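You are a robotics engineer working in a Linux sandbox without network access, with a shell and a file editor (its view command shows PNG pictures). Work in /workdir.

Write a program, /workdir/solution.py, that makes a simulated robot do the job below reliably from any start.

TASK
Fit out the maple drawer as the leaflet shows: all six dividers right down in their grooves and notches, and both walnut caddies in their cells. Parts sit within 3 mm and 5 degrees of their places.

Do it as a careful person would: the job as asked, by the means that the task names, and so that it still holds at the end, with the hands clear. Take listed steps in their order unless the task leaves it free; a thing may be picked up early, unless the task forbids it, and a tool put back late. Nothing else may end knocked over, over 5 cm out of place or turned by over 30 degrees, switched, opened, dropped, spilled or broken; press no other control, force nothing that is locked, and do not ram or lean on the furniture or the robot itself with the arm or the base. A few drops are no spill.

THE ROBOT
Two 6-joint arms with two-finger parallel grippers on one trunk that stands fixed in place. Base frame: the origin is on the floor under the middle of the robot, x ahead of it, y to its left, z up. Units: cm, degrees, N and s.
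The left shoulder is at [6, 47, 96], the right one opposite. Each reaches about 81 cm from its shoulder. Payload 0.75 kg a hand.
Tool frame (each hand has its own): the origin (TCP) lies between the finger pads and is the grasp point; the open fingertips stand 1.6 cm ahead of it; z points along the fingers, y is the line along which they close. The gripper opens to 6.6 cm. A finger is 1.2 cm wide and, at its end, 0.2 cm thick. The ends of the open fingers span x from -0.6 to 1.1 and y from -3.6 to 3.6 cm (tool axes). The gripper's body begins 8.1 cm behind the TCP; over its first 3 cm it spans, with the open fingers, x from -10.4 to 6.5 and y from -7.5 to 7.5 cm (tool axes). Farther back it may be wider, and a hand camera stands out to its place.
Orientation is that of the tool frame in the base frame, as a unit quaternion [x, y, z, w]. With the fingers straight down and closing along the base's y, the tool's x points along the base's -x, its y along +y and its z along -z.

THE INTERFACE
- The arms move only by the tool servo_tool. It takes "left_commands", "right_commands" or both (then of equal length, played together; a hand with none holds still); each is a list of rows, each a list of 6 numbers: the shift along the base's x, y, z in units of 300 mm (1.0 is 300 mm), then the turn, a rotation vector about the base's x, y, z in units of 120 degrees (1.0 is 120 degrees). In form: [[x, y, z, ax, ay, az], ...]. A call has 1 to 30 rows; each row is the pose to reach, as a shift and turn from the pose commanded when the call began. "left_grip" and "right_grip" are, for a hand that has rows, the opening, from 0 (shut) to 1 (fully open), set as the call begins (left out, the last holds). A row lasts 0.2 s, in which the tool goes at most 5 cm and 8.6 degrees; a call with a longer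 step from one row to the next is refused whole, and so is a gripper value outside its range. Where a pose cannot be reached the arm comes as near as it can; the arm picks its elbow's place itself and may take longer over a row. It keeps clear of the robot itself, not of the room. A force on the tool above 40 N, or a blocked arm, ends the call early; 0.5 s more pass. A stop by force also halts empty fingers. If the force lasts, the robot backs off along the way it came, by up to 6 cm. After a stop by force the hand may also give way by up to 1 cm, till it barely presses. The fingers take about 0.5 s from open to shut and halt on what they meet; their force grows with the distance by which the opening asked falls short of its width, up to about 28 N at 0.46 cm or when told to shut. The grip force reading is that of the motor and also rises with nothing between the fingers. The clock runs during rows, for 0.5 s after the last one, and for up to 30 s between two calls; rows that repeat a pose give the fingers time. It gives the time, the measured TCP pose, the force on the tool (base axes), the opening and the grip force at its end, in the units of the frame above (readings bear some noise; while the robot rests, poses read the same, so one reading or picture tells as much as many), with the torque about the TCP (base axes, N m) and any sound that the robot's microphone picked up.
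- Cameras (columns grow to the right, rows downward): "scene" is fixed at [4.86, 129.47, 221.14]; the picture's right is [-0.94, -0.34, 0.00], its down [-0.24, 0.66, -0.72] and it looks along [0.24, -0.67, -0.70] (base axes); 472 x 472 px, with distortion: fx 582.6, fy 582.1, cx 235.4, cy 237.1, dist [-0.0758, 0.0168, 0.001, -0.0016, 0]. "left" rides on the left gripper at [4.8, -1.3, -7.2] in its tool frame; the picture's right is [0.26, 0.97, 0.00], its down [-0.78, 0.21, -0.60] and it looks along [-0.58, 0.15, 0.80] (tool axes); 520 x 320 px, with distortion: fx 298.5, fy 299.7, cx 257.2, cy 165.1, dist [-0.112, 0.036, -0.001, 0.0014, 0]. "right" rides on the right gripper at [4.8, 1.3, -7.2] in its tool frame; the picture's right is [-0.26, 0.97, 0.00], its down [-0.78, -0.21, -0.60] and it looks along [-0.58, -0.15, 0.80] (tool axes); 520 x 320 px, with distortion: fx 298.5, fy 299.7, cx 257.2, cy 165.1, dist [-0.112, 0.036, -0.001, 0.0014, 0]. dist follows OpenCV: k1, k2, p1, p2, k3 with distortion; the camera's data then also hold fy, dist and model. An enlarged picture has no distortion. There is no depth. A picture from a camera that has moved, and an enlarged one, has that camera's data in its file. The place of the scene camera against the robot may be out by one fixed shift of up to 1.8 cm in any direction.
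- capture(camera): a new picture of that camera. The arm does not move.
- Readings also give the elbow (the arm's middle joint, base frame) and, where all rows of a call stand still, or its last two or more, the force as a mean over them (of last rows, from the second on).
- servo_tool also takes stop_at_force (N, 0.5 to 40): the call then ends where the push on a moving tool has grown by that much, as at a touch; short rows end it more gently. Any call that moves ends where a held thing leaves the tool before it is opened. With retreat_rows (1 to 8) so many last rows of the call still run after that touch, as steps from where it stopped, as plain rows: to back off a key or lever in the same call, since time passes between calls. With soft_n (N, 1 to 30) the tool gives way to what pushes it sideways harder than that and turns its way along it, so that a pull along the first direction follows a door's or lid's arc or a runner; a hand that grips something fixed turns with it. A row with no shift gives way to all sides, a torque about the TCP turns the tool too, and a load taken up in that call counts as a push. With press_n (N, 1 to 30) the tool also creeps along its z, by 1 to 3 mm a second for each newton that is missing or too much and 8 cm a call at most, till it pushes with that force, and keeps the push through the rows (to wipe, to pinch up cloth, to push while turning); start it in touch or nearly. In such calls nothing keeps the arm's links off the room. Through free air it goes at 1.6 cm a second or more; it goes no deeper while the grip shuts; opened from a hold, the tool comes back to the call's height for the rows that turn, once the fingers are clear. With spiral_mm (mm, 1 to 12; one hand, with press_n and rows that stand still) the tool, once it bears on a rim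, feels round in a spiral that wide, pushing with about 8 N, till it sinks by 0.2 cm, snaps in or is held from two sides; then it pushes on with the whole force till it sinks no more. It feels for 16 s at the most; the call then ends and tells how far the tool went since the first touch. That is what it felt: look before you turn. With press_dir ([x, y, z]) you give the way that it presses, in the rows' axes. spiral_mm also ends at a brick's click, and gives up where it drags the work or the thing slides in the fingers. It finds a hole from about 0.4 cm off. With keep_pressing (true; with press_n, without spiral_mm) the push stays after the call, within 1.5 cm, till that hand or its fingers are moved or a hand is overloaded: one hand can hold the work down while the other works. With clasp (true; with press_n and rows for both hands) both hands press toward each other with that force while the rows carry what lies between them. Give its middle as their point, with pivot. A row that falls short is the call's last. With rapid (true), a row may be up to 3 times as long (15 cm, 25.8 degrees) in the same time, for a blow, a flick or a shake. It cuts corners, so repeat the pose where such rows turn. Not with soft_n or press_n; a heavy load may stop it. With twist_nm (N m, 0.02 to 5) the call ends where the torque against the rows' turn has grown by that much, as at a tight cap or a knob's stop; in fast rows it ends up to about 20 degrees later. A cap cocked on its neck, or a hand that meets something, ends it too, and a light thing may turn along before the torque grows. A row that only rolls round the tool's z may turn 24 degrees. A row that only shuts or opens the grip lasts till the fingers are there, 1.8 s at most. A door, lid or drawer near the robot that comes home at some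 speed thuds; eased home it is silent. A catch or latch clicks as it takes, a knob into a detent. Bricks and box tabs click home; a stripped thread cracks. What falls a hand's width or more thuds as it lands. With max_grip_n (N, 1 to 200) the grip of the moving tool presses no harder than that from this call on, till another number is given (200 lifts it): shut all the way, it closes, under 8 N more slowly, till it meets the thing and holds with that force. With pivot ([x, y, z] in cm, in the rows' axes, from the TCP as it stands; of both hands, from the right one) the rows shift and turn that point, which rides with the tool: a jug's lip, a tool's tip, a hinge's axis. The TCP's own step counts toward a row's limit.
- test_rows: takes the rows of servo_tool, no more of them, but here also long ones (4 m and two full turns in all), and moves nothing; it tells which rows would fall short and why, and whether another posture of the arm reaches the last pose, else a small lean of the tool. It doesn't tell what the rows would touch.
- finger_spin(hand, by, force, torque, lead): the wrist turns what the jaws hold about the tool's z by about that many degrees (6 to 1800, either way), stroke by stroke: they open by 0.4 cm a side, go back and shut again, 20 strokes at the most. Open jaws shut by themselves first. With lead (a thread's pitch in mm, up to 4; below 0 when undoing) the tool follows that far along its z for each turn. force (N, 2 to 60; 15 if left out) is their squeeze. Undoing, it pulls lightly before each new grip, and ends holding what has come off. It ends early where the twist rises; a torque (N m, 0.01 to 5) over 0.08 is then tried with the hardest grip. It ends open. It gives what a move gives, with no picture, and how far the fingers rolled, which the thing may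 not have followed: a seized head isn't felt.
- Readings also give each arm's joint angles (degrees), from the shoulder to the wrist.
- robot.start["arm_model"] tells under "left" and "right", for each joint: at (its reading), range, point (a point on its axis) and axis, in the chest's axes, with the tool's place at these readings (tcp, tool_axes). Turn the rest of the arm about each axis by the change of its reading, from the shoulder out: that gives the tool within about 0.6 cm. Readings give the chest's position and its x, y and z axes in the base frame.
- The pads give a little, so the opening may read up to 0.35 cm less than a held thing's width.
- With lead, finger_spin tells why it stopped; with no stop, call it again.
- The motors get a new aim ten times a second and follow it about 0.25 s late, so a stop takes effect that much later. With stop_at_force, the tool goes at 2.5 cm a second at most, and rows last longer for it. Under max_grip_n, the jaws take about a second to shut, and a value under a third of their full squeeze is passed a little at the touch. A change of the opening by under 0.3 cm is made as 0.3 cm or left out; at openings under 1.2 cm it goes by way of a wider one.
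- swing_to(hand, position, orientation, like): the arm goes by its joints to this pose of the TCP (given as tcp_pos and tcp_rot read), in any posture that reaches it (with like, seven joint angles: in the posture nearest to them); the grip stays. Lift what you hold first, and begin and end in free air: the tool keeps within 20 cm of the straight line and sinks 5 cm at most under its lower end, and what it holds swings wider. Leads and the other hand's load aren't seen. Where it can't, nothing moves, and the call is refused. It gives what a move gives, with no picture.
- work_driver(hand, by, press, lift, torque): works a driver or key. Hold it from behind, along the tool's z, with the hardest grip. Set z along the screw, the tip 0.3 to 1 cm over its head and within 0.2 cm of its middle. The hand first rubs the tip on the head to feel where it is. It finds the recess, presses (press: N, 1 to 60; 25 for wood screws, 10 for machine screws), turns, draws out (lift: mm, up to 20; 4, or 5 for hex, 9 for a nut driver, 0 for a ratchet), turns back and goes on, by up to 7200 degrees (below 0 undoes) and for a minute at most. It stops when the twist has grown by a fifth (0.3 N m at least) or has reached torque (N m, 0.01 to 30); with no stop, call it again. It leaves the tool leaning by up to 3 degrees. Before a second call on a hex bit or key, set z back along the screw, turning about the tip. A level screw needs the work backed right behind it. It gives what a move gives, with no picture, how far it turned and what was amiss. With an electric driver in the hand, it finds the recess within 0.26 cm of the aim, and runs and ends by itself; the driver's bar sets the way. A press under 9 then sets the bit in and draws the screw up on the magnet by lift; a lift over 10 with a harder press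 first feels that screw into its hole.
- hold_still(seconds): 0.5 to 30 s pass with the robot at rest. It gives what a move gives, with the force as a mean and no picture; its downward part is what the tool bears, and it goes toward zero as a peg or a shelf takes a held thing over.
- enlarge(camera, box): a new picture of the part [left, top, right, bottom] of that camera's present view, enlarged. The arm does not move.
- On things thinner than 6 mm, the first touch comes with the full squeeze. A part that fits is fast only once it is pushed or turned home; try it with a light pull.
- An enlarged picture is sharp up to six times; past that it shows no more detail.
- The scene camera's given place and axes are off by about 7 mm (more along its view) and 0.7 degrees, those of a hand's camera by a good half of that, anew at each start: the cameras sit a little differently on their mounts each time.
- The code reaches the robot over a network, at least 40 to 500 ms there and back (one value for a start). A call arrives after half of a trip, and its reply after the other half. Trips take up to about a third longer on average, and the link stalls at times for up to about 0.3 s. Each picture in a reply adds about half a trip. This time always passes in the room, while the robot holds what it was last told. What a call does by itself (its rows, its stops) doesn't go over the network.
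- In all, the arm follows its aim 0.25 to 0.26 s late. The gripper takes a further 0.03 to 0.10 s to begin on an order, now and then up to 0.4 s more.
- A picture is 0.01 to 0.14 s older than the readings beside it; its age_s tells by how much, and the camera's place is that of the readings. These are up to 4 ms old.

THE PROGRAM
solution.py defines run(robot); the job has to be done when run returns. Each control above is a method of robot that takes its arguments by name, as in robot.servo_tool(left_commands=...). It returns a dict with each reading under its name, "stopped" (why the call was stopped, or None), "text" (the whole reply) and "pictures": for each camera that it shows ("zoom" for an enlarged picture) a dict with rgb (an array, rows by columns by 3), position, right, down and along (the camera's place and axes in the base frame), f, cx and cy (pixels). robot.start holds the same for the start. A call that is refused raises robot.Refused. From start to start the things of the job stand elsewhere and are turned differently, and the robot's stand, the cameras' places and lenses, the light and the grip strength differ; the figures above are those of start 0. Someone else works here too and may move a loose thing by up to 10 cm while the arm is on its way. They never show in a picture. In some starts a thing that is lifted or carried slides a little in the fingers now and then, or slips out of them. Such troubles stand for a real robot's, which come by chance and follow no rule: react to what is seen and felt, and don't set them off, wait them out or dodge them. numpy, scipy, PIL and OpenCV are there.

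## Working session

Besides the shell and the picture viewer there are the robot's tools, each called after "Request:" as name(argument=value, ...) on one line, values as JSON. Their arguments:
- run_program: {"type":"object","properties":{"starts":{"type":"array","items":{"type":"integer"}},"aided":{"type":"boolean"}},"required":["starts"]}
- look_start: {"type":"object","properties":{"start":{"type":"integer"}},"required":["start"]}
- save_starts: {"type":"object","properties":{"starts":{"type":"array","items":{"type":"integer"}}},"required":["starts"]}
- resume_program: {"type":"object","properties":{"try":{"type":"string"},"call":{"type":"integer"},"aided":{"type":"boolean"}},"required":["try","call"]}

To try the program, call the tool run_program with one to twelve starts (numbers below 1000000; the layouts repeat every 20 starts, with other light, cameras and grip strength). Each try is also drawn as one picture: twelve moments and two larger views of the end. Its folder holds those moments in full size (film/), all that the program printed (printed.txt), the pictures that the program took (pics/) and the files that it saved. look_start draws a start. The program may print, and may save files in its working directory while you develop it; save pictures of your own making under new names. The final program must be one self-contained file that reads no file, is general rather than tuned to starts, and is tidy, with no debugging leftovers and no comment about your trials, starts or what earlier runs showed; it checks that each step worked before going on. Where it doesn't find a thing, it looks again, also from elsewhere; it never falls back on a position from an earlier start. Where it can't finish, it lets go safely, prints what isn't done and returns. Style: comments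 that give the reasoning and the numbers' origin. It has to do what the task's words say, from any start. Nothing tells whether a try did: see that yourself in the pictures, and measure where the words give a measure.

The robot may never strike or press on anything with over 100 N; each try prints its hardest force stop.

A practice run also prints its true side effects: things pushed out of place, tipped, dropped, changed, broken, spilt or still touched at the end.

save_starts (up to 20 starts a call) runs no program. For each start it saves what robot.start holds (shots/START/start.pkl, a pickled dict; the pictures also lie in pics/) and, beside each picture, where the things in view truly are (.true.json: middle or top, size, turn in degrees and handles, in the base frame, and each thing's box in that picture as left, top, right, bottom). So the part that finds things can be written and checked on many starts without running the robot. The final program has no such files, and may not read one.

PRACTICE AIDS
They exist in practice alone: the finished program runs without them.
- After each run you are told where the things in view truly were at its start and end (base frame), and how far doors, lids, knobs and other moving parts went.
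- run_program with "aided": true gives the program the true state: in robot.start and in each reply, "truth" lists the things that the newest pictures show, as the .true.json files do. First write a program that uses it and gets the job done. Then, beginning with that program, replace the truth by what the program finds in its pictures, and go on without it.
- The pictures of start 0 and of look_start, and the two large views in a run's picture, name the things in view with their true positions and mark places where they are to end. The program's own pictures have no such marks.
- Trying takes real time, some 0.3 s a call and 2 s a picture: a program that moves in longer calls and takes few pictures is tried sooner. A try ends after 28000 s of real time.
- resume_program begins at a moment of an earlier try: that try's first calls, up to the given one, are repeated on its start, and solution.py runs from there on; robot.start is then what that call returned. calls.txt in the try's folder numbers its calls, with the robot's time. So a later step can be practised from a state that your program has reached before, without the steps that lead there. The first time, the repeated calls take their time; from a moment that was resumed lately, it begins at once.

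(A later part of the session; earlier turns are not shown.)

View /workdir/runs/012_start1/film.png

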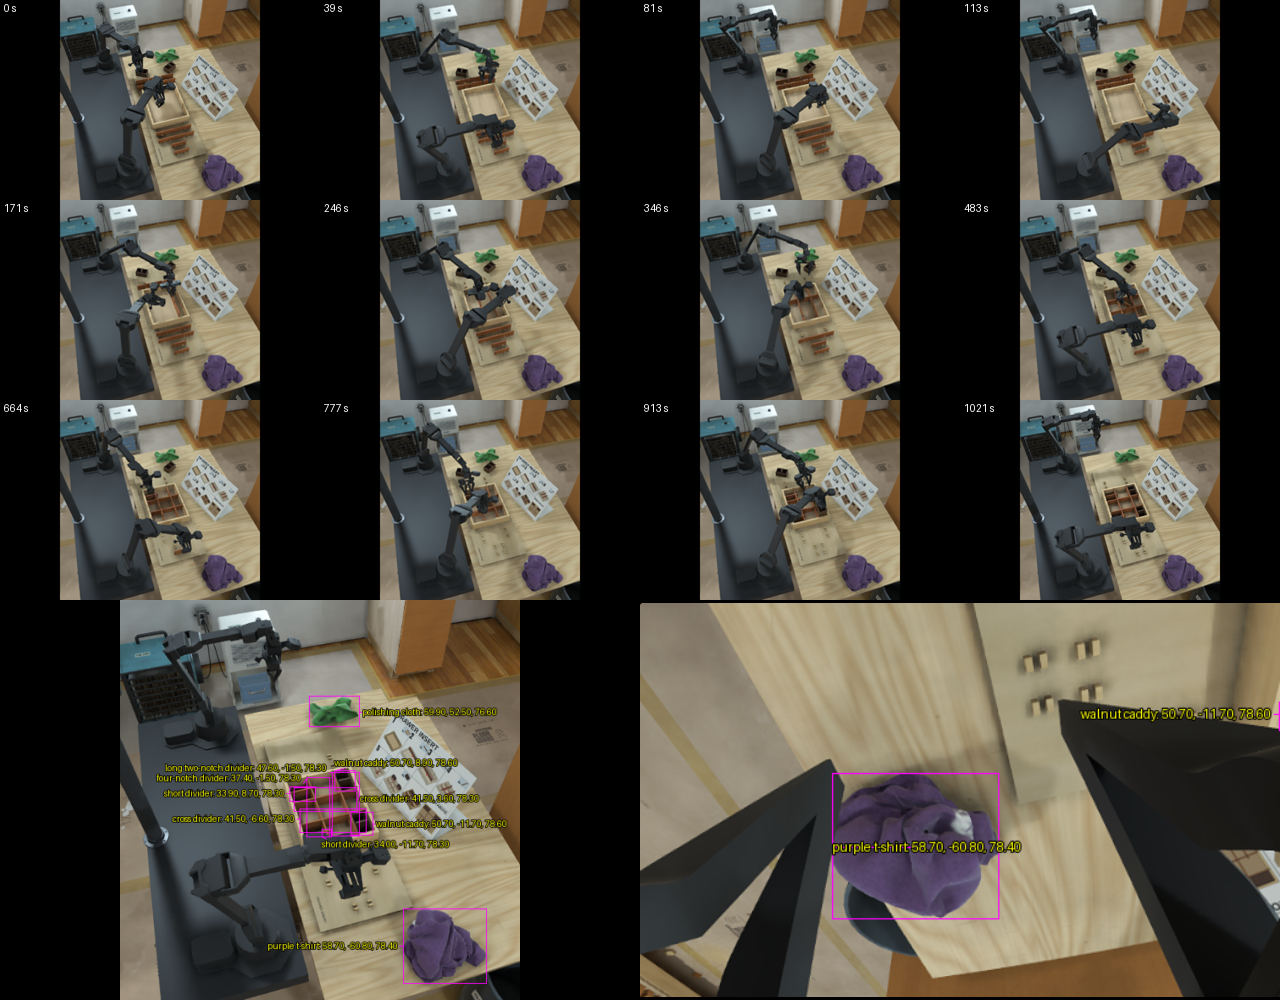

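```bash
cd /workdir; grep -v -E '^  look|checkpoint' runs/012_start4/printed.txt | grep -E 'cost|left at|43.0 43|6.0  7.0|5.5 -5.5 -1.7|stand' | cut -c1-135; grep -E '^  look' runs/012_start*/printed.txt | grep -oE '(two|fou|cro|sho|cad|dra)!?:[0-9.]+/[0-9]+' | awk -F'[:/]' '$3>=15{k=$1; sub("!","",k); b=int($2*10); h[k" "b]++} END{for(x in h) print x,h[x]}' | sort | tr '\n' ';'
```

```text
two-notch divider cost 0.9 left [1.14 0.   3.9 ] [6.1 0.  0.6] 49
@    5.5 -5.5 -1.7  0.0 | s -1.2 y  0.4 -0.0 d  9.2 -1.2 -> s -0.6 y  0.4  0.6 d  9.7  1.0 lean -15.1 [1.26 3.85] [42.5, -1.5, 83.6] 90
@    6.0  7.0  0.9  0.0 | s  1.1 y -0.4  0.3 d  6.2  7.1 -> s  0.6 y -0.4 -0.1 d  9.5  3.9 lean -13.9 [1.23 3.88] [42.6, -1.4, 83.4] 90
@   43.0 43.0  0.0  0.0 | s  0.5 y  0.6 -0.5 d 43.6 43.6 -> s  0.1 y  0.4 -0.3 d 42.6 44.3 lean -14.1 [1.28 3.87] [42.6, -1.5, 79.7] 90
   left at [ 0.3  -0.33 -0.04  0.11 -0.25  0.15]
four-notch divider cost 0.0 left [0.4 0.  4. ] [-4.1  0.   0.6] 89
@    5.5 -5.5 -1.7  0.0 | s -1.7 y -1.0 -0.6 d  9.0 -3.2 -> s -2.1 y -0.5 -1.0 d  8.6 -4.2 lean 0.1 [0.36 4.  ] [32.3, -1.4, 83.9] -90.
@    6.0  7.0  0.9  0.0 | s  0.6 y  0.6 -0.6 d  9.8 10.0 -> s  0.8 y  0.1 -0.1 d 10.0 10.9 lean -0.1 [0.35 4.04] [32.4, -1.6, 83.0] -90
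@   43.0 43.0  0.0  0.0 | s -0.2 y -0.0 -0.4 d 45.4 44.7 -> s -0.2 y -0.1 -0.2 d 44.7 45.4 lean -0.6 [0.36 4.02] [32.4, -1.5, 79.6] -90
   left at [-0.27 -0.78  0.07 -0.02  0.33  0.07]
cross divider cost 0.9 right [-0.36  0.    4.07] [0.  5.1 0.6] 130
@    5.5 -5.5 -1.7  0.0 | s -1.6 y  0.6  1.2 d  8.1 -2.9 -> s -2.1 y  0.2  0.3 d  8.3 -2.7 lean 10.3 [-0.31  4.26] [36.6, 3.6, 83.8] 0.
@    6.0  7.0  1.2 -2.0 | s  0.5 y  0.4 -0.9 d  7.7  8.7 -> s  0.9 y  0.2 -0.2 d  7.6  8.0 lean 10.1 [-0.27  4.22] [36.4, 3.6, 83.3] 0.
@   43.0 43.0  0.0  0.0 | s  0.1 y  0.6  1.1 d 45.4 45.2 -> s  0.1 y  0.9  1.4 d 45.1 45.4 lean 10.2 [-0.27  4.24] [36.5, 3.6, 79.3] 0.
   left at [ 0.   -0.07 -0.29  0.13 -0.2   0.27]
cross divider cost 0.0 right [0.4 0.  4. ] [ 0.  -5.1  0.6] 173
@    5.5 -5.5 -1.7  0.0 | s -4.6 y -0.7 -1.0 d  6.4 -5.5 -> s -3.7 y -0.8 -0.8 d  4.0 -3.8 lean -1.0 [0.5  4.05] [36.2, -6.7, 84.1] 0.0
@    6.0  7.0  4.9 -1.9 | s -1.9 y  4.0  1.7 d  4.0  2.6 -> s -3.2 y  3.6  2.2 d  7.6 -0.6 lean 0.5 [0.51 4.08] [36.3, -6.3, 83.7] 0.0 
@    6.0  7.0  4.9 -0.0 | s -2.3 y  3.7  1.8 d  4.9  3.2 -> s -3.3 y  3.2  2.4 d  8.5 -0.8 lean 2.3 [0.48 4.07] [36.3, -6.3, 83.7] 0.0 
@    6.0  7.0  4.9 -1.1 | s -1.6 y  4.1  2.0 d  5.1  4.0 -> s -3.5 y  4.1  1.7 d 10.3 -0.8 lean 4.5 [0.49 4.12] [36.3, -6.3, 83.6] 1.0 
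@    6.0  7.0  4.9 -2.1 | s -2.1 y  3.0  0.1 d  4.9  3.3 -> s -3.2 y  2.6  0.7 d  8.3 -0.4 lean 6.1 [0.48 4.11] [36.3, -6.5, 83.7] 0.0 
@    6.0  7.0  4.9 -2.5 | s -2.1 y  4.5  0.4 d  4.8  3.8 -> s -3.2 y  4.2  0.6 d  8.8 -0.5 lean 8.0 [0.45 4.11] [36.3, -6.4, 83.6] 1.0 
@    6.0  7.0  4.9 -2.0 | s -2.0 y  4.4  1.2 d  4.2  3.4 -> s -3.2 y  3.8  1.0 d  7.9 -0.6 lean 9.7 [0.44 4.1 ] [36.3, -6.4, 83.7] 1.0 
@    6.0  7.0  2.0  1.4 | s  1.1 y -0.5  1.5 d  6.0  6.6 -> s  0.8 y  0.2  0.7 d  7.2  6.1 lean 10.1 [0.44 4.14] [36.6, -6.5, 83.4] 0.0
@   43.0 43.0  0.0  0.0 | s -0.4 y -0.8  0.3 d 43.4 43.8 -> s -0.2 y -0.5 -0.1 d 43.5 44.1 lean 9.9 [0.42 4.16] [36.5, -6.6, 79.7] 0.0 
   left at [-0.59 -0.06  0.4  -0.17 -0.08  0.23]
short divider cost 4.9 right [-1.11  0.    4.1 ] [-7.6 10.2  0.6] 257
@   -5.5 -5.5 -1.7  0.0 | s -1.7 y  1.7  2.2 d -4.3 -4.5 -> s -1.7 y  1.8  2.5 d -4.4 -4.8 lean 15.3 [-1.05  4.2 ] [29.1, 8.5, 84.5] 0.
@   -5.5 -5.5 -1.7  0.0 | s  0.1 y  0.3  0.7 d -4.3 -4.3 -> s -0.1 y  0.6  1.0 d -4.7 -5.2 lean 12.2 [-0.97  4.19] [29.0, 8.7, 84.6] 1.
@   43.0 43.0  0.0  0.0 | s -0.1 y -0.2 -0.1 d 36.2 36.0 -> s -0.5 y -0.0  0.0 d 37.3 34.0 lean 10.7 [-0.95  4.2 ] [28.9, 8.7, 80.5] 1.
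@   -5.5 -5.5 -1.7  0.0 | s -1.0 y  1.6  1.4 d -2.0 -1.8 -> s -1.2 y  0.7  0.5 d -1.8 -2.2 lean 10.3 [-0.95  4.19] [29.1, 8.7, 84.0] 1.
@   -5.5 -5.5 -1.7  0.0 | s -2.3 y  1.1  1.4 d -7.5 -7.6 -> s -2.6 y  0.8  1.2 d -7.7 -7.9 lean 10.7 [-0.97  4.13] [29.2, 8.6, 84.9] 0.
@   43.0 43.0  0.0  0.0 | s  0.5 y  0.6  0.3 d 43.9 43.9 -> s  0.1 y  0.6  0.3 d 44.1 44.2 lean 10.8 [-1.01  4.16] [28.9, 8.7, 79.7] 1.
   left at [ 0.47 -0.03 -0.29  0.1  -0.16  0.47]
short divider cost 1.9 right [0.4 0.  4. ] [ -7.6 -10.2   0.6] 329
@   -5.5 -5.5 -1.7  0.0 | s -1.5 y  0.5  0.8 d -5.6 -5.5 -> s -1.7 y  0.8  1.1 d -5.2 -5.5 lean 0.2 [0.66 4.09] [29.1, -11.8, 84.6] 0.0
@   43.0 43.0  0.0  0.0 | s -0.5 y -0.7 -0.9 d 34.8 34.9 -> s -0.4 y -0.4 -0.6 d 35.6 35.1 lean 0.5 [0.7  4.11] [29.0, -11.7, 80.5] 1.0
@   -5.5 -5.5 -1.7  0.0 | s -2.8 y -1.7 -1.7 d -6.3 -6.2 -> s -4.0 y -1.7 -1.8 d -5.3 -7.2 lean -0.6 [0.66 4.1 ] [29.3, -11.5, 84.7] 0.
@   43.0 43.0  0.0  0.0 | s  0.2 y  0.1 -0.1 d 42.6 42.4 -> s -0.1 y  0.3  0.2 d 42.8 42.9 lean -0.1 [0.66 4.11] [29.0, -11.7, 79.8] 0.
   left at [-0.19 -0.2   0.27 -0.33  0.92 -0.24]
caddy cost 6.2 left [0.4 0.  4.6] [-4.1  5.1  5.6] 379
   stand 0.7 [ 1.15  0.5   7.01  0.47 -0.18  0.02]
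   stand -0.15 [-0.15 -0.22 -1.28 -0.03 -0.03 -0.13]
   left at [-0.44  0.04 -2.23  0.8   0.62  0.01]
caddy cost 0.1 right [0.35 0.   4.63] [  9.35 -10.35   0.6 ] 408
@   43.0 43.0  0.0  0.0 | s  0.2 y  0.1  0.0 d 42.6 42.4 -> s  0.1 y -0.2 -0.2 d 42.4 42.3 lean -3.9 [0.65 4.61] [45.9, -11.8, 80.2] -9
   left at [ 0.35  0.17 -0.42 -0.52 -0.21  0.15]
caddy cost 0.0 left [0.4 0.  4.6] [ 9.35 10.35  0.6 ] 450
@   43.0 43.0  0.0  0.0 | s  0.1 y -1.0 -1.1 d 44.7 44.8 -> s  0.3 y -1.2 -1.2 d 44.4 44.9 lean -1.3 [0.36 4.53] [45.8, 8.8, 80.0] -90.
   left at [-1.89 -0.18 -0.43 -0.    0.72  0.05]
cad 2 3;cad 3 8;cad 4 16;cad 5 27;cad 6 36;cad 7 44;cad 8 12;cro 0 1;cro 1 6;cro 2 9;cro 3 9;cro 4 6;cro 5 5;cro 6 30;cro 7 147;cro 8 332;dra 4 4;dra 5 21;dra 6 61;dra 7 75;dra 8 229;fou 5 29;fou 6 67;fou 7 130;fou 8 142;sho 0 2;sho 1 2;sho 2 3;sho 3 6;sho 4 5;sho 5 6;sho 6 10;sho 7 107;sho 8 149;two 4 5;two 5 20;two 6 104;two 7 79;two 8 124;
```

```bash
cd /workdir; ls; ls src dev; wc -l src/*.py; cat dev/build.sh; cat dev/ed.py; cat dev/e6.py
```

```text
dev
pics
runs
shots
solution.py
src
start0
dev:
base0.py
build.sh
core.py
crop.py
e1.py
e2.py
e3.py
e4.py
e5.py
e6.py
e7.py
ed.py
fix12.pkl
fix3.pkl
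fix6.pkl
full.py
kin0.py
kin1.py
m1.py
mont.py
plot.py
rec.py
t1.py
t10.py
t11.py
t12.py
t13.py
t14.py
t15.py
t16.py
t17.py
t18.py
t19.py
t2.py
t20.py
t21.py
t22.py
t23.py
t24.py
t3.py
t4.py
t5.py
t6.py
t7.py
t8.py
t9.py
vis0.py

src:
p0_head.py
p1_model.py
p2_filter.py
p3_vision.py
p4_arm.py
p5_room.py
p6_setup.py
p7_plan.py
p8_fit.py
  101 src/p0_head.py
  117 src/p1_model.py
   85 src/p2_filter.py
  232 src/p3_vision.py
  251 src/p4_arm.py
  247 src/p5_room.py
  109 src/p6_setup.py
   91 src/p7_plan.py
  208 src/p8_fit.py
 1441 total
#!/bin/bash
# usage: build.sh [dev tail files...]; with none, the clean program
cd /workdir; cat src/p*.py > dev/core.py; cat src/p*.py dev/rec.py > dev/full.py
if [ $# = 0 ]; then cat src/p*.py | grep -v '# dbg$' > solution.py; else cat src/p*.py $(for f in "$@"; do echo dev/$f; done) > solution.py; fi
python3 -m py_compile solution.py && rm -rf __pycache__
def sub(f,a,b):
    f='/workdir/src/'+f; s=open(f).read(); assert s.count(a)==1,(f,a,s.count(a)); open(f,'w').write(s.replace(a,b))
def between(f,a,b,new):
    f='/workdir/src/'+f; s=open(f).read(); i=s.index(a); j=s.index(b,i) if b else len(s); open(f,'w').write(s[:i]+new+s[j:])
def run(robot):
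    rec=Recorder(robot)
    try: main(rec)
    finally: rec.save()
def main(robot):
    w=Fitter(robot); print('kit',w.find_kit()!=[],unstep(w.board.pose()))
    for a in w.arms: w.calibrate(a)
    w.locate(*w.caddies)
    goals=places()
    for k in range(8):
        checkpoint(w,k)
        if k==6: w.parts[6:]=sorted(w.caddies,key=lambda c:w.plan(c,goals[6])[0])
        w.fit_in(w.parts[k],goals[k])
    for a in w.arms: w.go(a,w.home(a)); print(a.lags/DEG)
```

```bash
cd /workdir; cat src/p0_head.py src/p1_model.py src/p2_filter.py
```

```text
"""Fit out the maple drawer: six dividers and two caddies, as the leaflet shows.

The arms' readings are off by several degrees, while a groove takes a divider only
within about 2 mm. So the kit itself serves as a calibration target: one Kalman filter
holds the errors of both arms and all cameras and the pose of every part, and each
picture corrects it by the edges of a model of the kit. One hand carries a part while
the other hand's camera watches it go in.

Units are cm and radians. A pose is a 4 x 4 matrix; a small step of a pose is a
6-vector (shift, rotation vector) in that pose's own axes.
"""
import functools
import itertools

import cv2
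import numpy as np
from scipy.spatial.transform import Rotation

DEG = np.pi / 180
X, Y, Z = 0, 1, 2


class Trouble(Exception):
    """A step could not be done; the text says why."""


# ---------------------------------------------------------------- poses

def rot(axis, angle):
    c, s = np.cos(angle), np.sin(angle)
    i, j = (axis + 1) % 3, (axis + 2) % 3
    R = np.eye(3)
    R[i, i] = R[j, j] = c
    R[j, i], R[i, j] = s, -s
    return R


def pose(R=None, p=(0, 0, 0)):
    T = np.eye(4)
    T[:3, 3] = p
    if R is not None:
        T[:3, :3] = R
    return T


def inv(T):
    return pose(T[:3, :3].T, -T[:3, :3].T @ T[:3, 3])


def apply(T, points):
    return np.asarray(points) @ T[:3, :3].T + T[:3, 3]


def moved(T, balls):
    """Balls are rows [x, y, z, radius]."""
    return np.c_[apply(T, balls[:, :3]), balls[:, 3]]


def raised(T, height):
    return pose(p=(0, 0, height)) @ T


def step(d):
    """The pose that a step leads to."""
    return pose(cv2.Rodrigues(np.array(d[3:], float))[0], d[:3])


def unstep(T):
    return np.r_[T[:3, 3], Rotation.from_matrix(T[:3, :3]).as_rotvec()]


def gap(A, B):
    """Shift and turn from B to A, in the axes in which both are given."""
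    return unstep(pose(A[:3, :3] @ B[:3, :3].T, A[:3, 3] - B[:3, 3]))


def skew(p):
    return np.cross(np.eye(3), p)


def adjoint(T):
    """Carries a step in the axes of T over to the axes in which T is given."""
    A = np.zeros((6, 6))
    A[:3, :3] = A[3:, 3:] = T[:3, :3]
    A[:3, 3:] = skew(T[:3, 3]) @ T[:3, :3]
    return A


def spread(shift, degrees):
    """Standard deviations of a step, from one number or three for each half."""
    return np.r_[np.broadcast_to(shift, 3), np.broadcast_to(degrees, 3) * DEG]


def norm(v):
    return np.linalg.norm(v, axis=-1)


def unit(v):
    return v / (norm(v)[..., None] + 1e-12)


# ---------------------------------------------------------------- the kit
# Kit axes: origin under the drawer's middle, x to its back, y to its left. A part's
# origin is under its middle, with x along its length. Sizes are measured on the parts.

TABLE, BOARD = 74.0, 1.2                # the table's height, the board's thickness
RIM, FLOOR, WALL = 6.4, 0.6, 1.2        # the drawer's rim and floor above the board; its walls
HALF_X, HALF_Y = 13.5, 16.5             # the drawer's outside
SLOT, GROOVE, NOTCH = 0.72, 0.4, 2.6    # width of grooves and notches; their depths
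THICK, TALL = 0.6, 5.0                  # a divider's section
BACK_RAIL, FRONT_RAIL = 6.1, -4.1       # x of the grooves in the side walls
INNER, OUTER = 5.1, 10.2                # y of the cross and of the short dividers
SHORT_AT = -7.6                         # x of a short divider's middle
CELL = (9.35, 10.35)                    # middle of the back left cell


class Shape:
    """Boxes [x0, x1, y0, y1, z0, z1] with others cut out of them, and the edges of that."""

    def __init__(self, wood, solid, cut=()):
        self.wood = wood
        every = np.array(list(solid) + list(cut), float).reshape(-1, 3, 2)
        grid = [np.unique(every[:, a].round(4)) for a in range(3)]
        cells = np.meshgrid(*[(g[1:] + g[:-1]) / 2 for g in grid], indexing='ij')
        full = np.zeros(cells[0].shape, bool)
        for k, box in enumerate(every):
            inside = [(c > lo) & (c < hi) for c, (lo, hi) in zip(cells, box)]
            full[np.all(inside, 0)] = k < len(solid)
        self.boxes = np.array([[[g[i] for g, i in zip(grid, corner)] for corner in box]
                               for box in self._merge(full)])
        self.low, self.high = self.boxes[:, 0].min(0), self.boxes[:, 1].max(0)
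        self.corners = np.array(list(itertools.product(*zip(self.low, self.high))))
        self.hulls = [self.corners]     # boxes in which to look for its colour
        # Points 1.2 mm apart along the edges, short of the corners, which are eased.
        points, along, edge = [], [], []
        for k, (a, b) in enumerate(self._creases(full, grid)):
            n = max(1, int((norm(b - a) - 0.4) / 0.12))
            points.append((a + b) / 2 + np.outer(np.arange(n) - (n - 1) / 2, unit(b - a)) * 0.12)
            along += [unit(b - a)] * n
            edge += [k] * n
        self.points, self.along, self.edge = np.concatenate(points), np.array(along), np.array(edge)

    @staticmethod
    def _merge(full):
        """Few large boxes of cells that cover the full ones."""
        left = full.copy()
        while left.any():
            low = np.argwhere(left)[0]
            high = low + 1
            for a in (Z, Y, X):
                grow = np.eye(3, dtype=int)[a]
                while high[a] < full.shape[a] and full[tuple(map(slice, low, high + grow))].all():
                    high = high + grow
            left[tuple(map(slice, low, high))] = False
            yield low, high

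    @staticmethod
    def _creases(full, grid):
        """An edge runs where one or three of the four cells round a grid line are full."""
        for a in range(3):
            b, c = (a + 1) % 3, (a + 2) % 3
            F = np.pad(full.transpose(a, b, c), 1).astype(int)
            code = F[:, :-1, :-1] + 2 * F[:, 1:, :-1] + 4 * F[:, :-1, 1:] + 8 * F[:, 1:, 1:]
            code[~np.isin(code, (1, 2, 4, 8, 7, 11, 13, 14))] = 0
            for j, k in np.argwhere(code.any(0)):
                breaks = np.flatnonzero(np.diff(code[:, j, k]))
                for first, last in zip(breaks, breaks[1:]):
                    if code[last, j, k]:
                        ends = np.zeros((2, 3))
                        ends[:, a], ends[:, b], ends[:, c] = grid[a][[first, last]], grid[b][j], grid[c][k]
                        yield ends


def drawer_shape():
    x, y, h = HALF_X - WALL, HALF_Y - WALL, SLOT / 2
    cut = [[-x, x, -y, y]]
    cut += [[at - h, at + h, -y - GROOVE, y + GROOVE] for at in (BACK_RAIL, FRONT_RAIL)]
    cut += [[-x - GROOVE, x + GROOVE, at - h, at + h] for at in (-INNER, INNER)]
    cut += [[-x - GROOVE, 0, at - h, at + h] for at in (-OUTER, OUTER)]
    return Shape('maple', [[-HALF_X, HALF_X, -HALF_Y, HALF_Y, 0, RIM]], [c + [FLOOR, RIM] for c in cut])


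def divider_shape(length, notches, open_upward):
    across, heights = [-THICK / 2, THICK / 2], [TALL - NOTCH, TALL] if open_upward else [0, NOTCH]
    return Shape('cherry', [[-length / 2, length / 2] + across + [0, TALL]],
                 [[at - SLOT / 2, at + SLOT / 2] + across + heights for at in notches])


def caddy_shape():
    """Its x runs along the raised partition, by which it is held like a divider."""
    shape = Shape('walnut', [[-2.8, 2.8, -4.65, 4.65, 0, 4.6], [-2.4, 2.4, -0.4, 0.4, 0, 5.6]],
                  [[-2.4, 2.4, -4.25, -0.4, 0.4, 4.6], [-2.4, 2.4, 0.4, 4.25, 0.4, 4.6]])
    # The open top counts twice, as the sides are easily taken for shadows.
    shape.hulls = [shape.corners.clip((-9, -9, bottom), (9, 9, 4.6)) for bottom in (0, 4.5)]
    return shape


# The dividers stand along x in racks on the board: kind, y of the rack, x of its blocks.
RACKS = [('two-notch divider', 28.0, 8.5), ('four-notch divider', 22.5, 8.5),
         ('cross divider', -22.5, 8.5), ('cross divider', -28.0, 8.5),
         ('short divider', -33.5, 2.5), ('short divider', -39.0, 2.5)]


def board_shape():
    blocks = [[sx * x - 0.8, sx * x + 0.8] + sorted([y + sy * 0.35, y + sy * 1.15]) + [0, 1.2]
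              for _, y, x in RACKS for sx in (-1, 1) for sy in (-1, 1)]
    return Shape('board', [[-16, 16, -44, 44, -BOARD, 0]] + blocks)


SHAPES = {'board': board_shape(),
          'drawer': drawer_shape(),
          'two-notch divider': divider_shape(31.3, (-INNER, INNER), True),
          'four-notch divider': divider_shape(31.3, (-OUTER, -INNER, INNER, OUTER), True),
          'cross divider': divider_shape(25.3, (FRONT_RAIL, BACK_RAIL), False),
          'short divider': divider_shape(10.1, (FRONT_RAIL - SHORT_AT,), False),
          'caddy': caddy_shape()}


# ---------------------------------------------------------------- what is believed

class Belief:
    """One Kalman filter over all frames: x is a correction on trial, P the covariance."""

    def __init__(self):
        self.frames, self.x, self.P = [], np.zeros(0), np.zeros((0, 0))

    def add(self, frame):
        self.frames.append(frame)
        self.x, self.P = np.pad(self.x, (0, 6)), np.pad(self.P, (0, 6))
        return slice(len(self.x) - 6, len(self.x))

    def solve(self, H, b):
        """The correction that best suits both the belief and the equations H x = b."""
        return self.P @ np.linalg.solve(np.eye(len(b)) + H @ self.P, b)

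    def explain(self, A, change):
        """Add the likeliest correction x with A x = change to the one on trial."""
        self.x += self.P @ A.T @ np.linalg.solve(A @ self.P @ A.T + 1e-9 * np.eye(len(A)), change)

    def accept(self, H):
        """Keep the correction on trial, which rests on the information H."""
        P = np.linalg.solve(np.eye(len(H)) + self.P @ H, self.P)
        self.P = (P + P.T) / 2
        for frame in self.frames:
            frame.settle()
        self.x[:] = 0


class Frame:
    """An uncertain pose that rides on another frame, or on the robot's base."""

    def __init__(self, belief, parent, local, sigma):
        self.belief, self.slot = belief, belief.add(self)
        self.reset(parent, local, sigma)

    def reset(self, parent, local, sigma):
        self.parent, self.local = parent, local
        self.belief.P[self.slot, :] = self.belief.P[:, self.slot] = 0
        self.loosen(sigma)

    def loosen(self, sigma, about=np.eye(4)):
        """Allow for an unseen step, given in the axes of a pose on this frame."""
        A = adjoint(about) * sigma
        self.belief.P[self.slot, self.slot] += A @ A.T

    def settle(self):
        self.local = self.own_pose()

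    def own_pose(self):
        return self.local @ step(self.belief.x[self.slot])

    def own_motion(self):
        return np.eye(6)

    def pose(self):
        return self.parent.pose() @ self.own_pose() if self.parent else self.own_pose()

    def motion(self):
        """How the correction x moves this frame, as a step in the base's axes."""
        J = self.parent.motion() if self.parent else np.zeros((6, len(self.belief.x)))
        J[:, self.slot] += adjoint(self.pose()) @ self.own_motion()
        return J

    def motion_against(self, other):
        """The same as seen from another frame, as a step in this frame's axes."""
        return adjoint(inv(self.pose())) @ (self.motion() - other.motion())

    def doubt_against(self, other):
        A = self.motion_against(other)
        return A @ self.belief.P @ A.T

    def pose_in(self, other):
        return inv(other.pose()) @ self.pose()


class Body(Frame):
    """A thing of the kit."""

    def __init__(self, belief, name, parent, local, sigma):
        super().__init__(belief, parent, local, sigma)
        self.name, self.shape = name, SHAPES[name]
```

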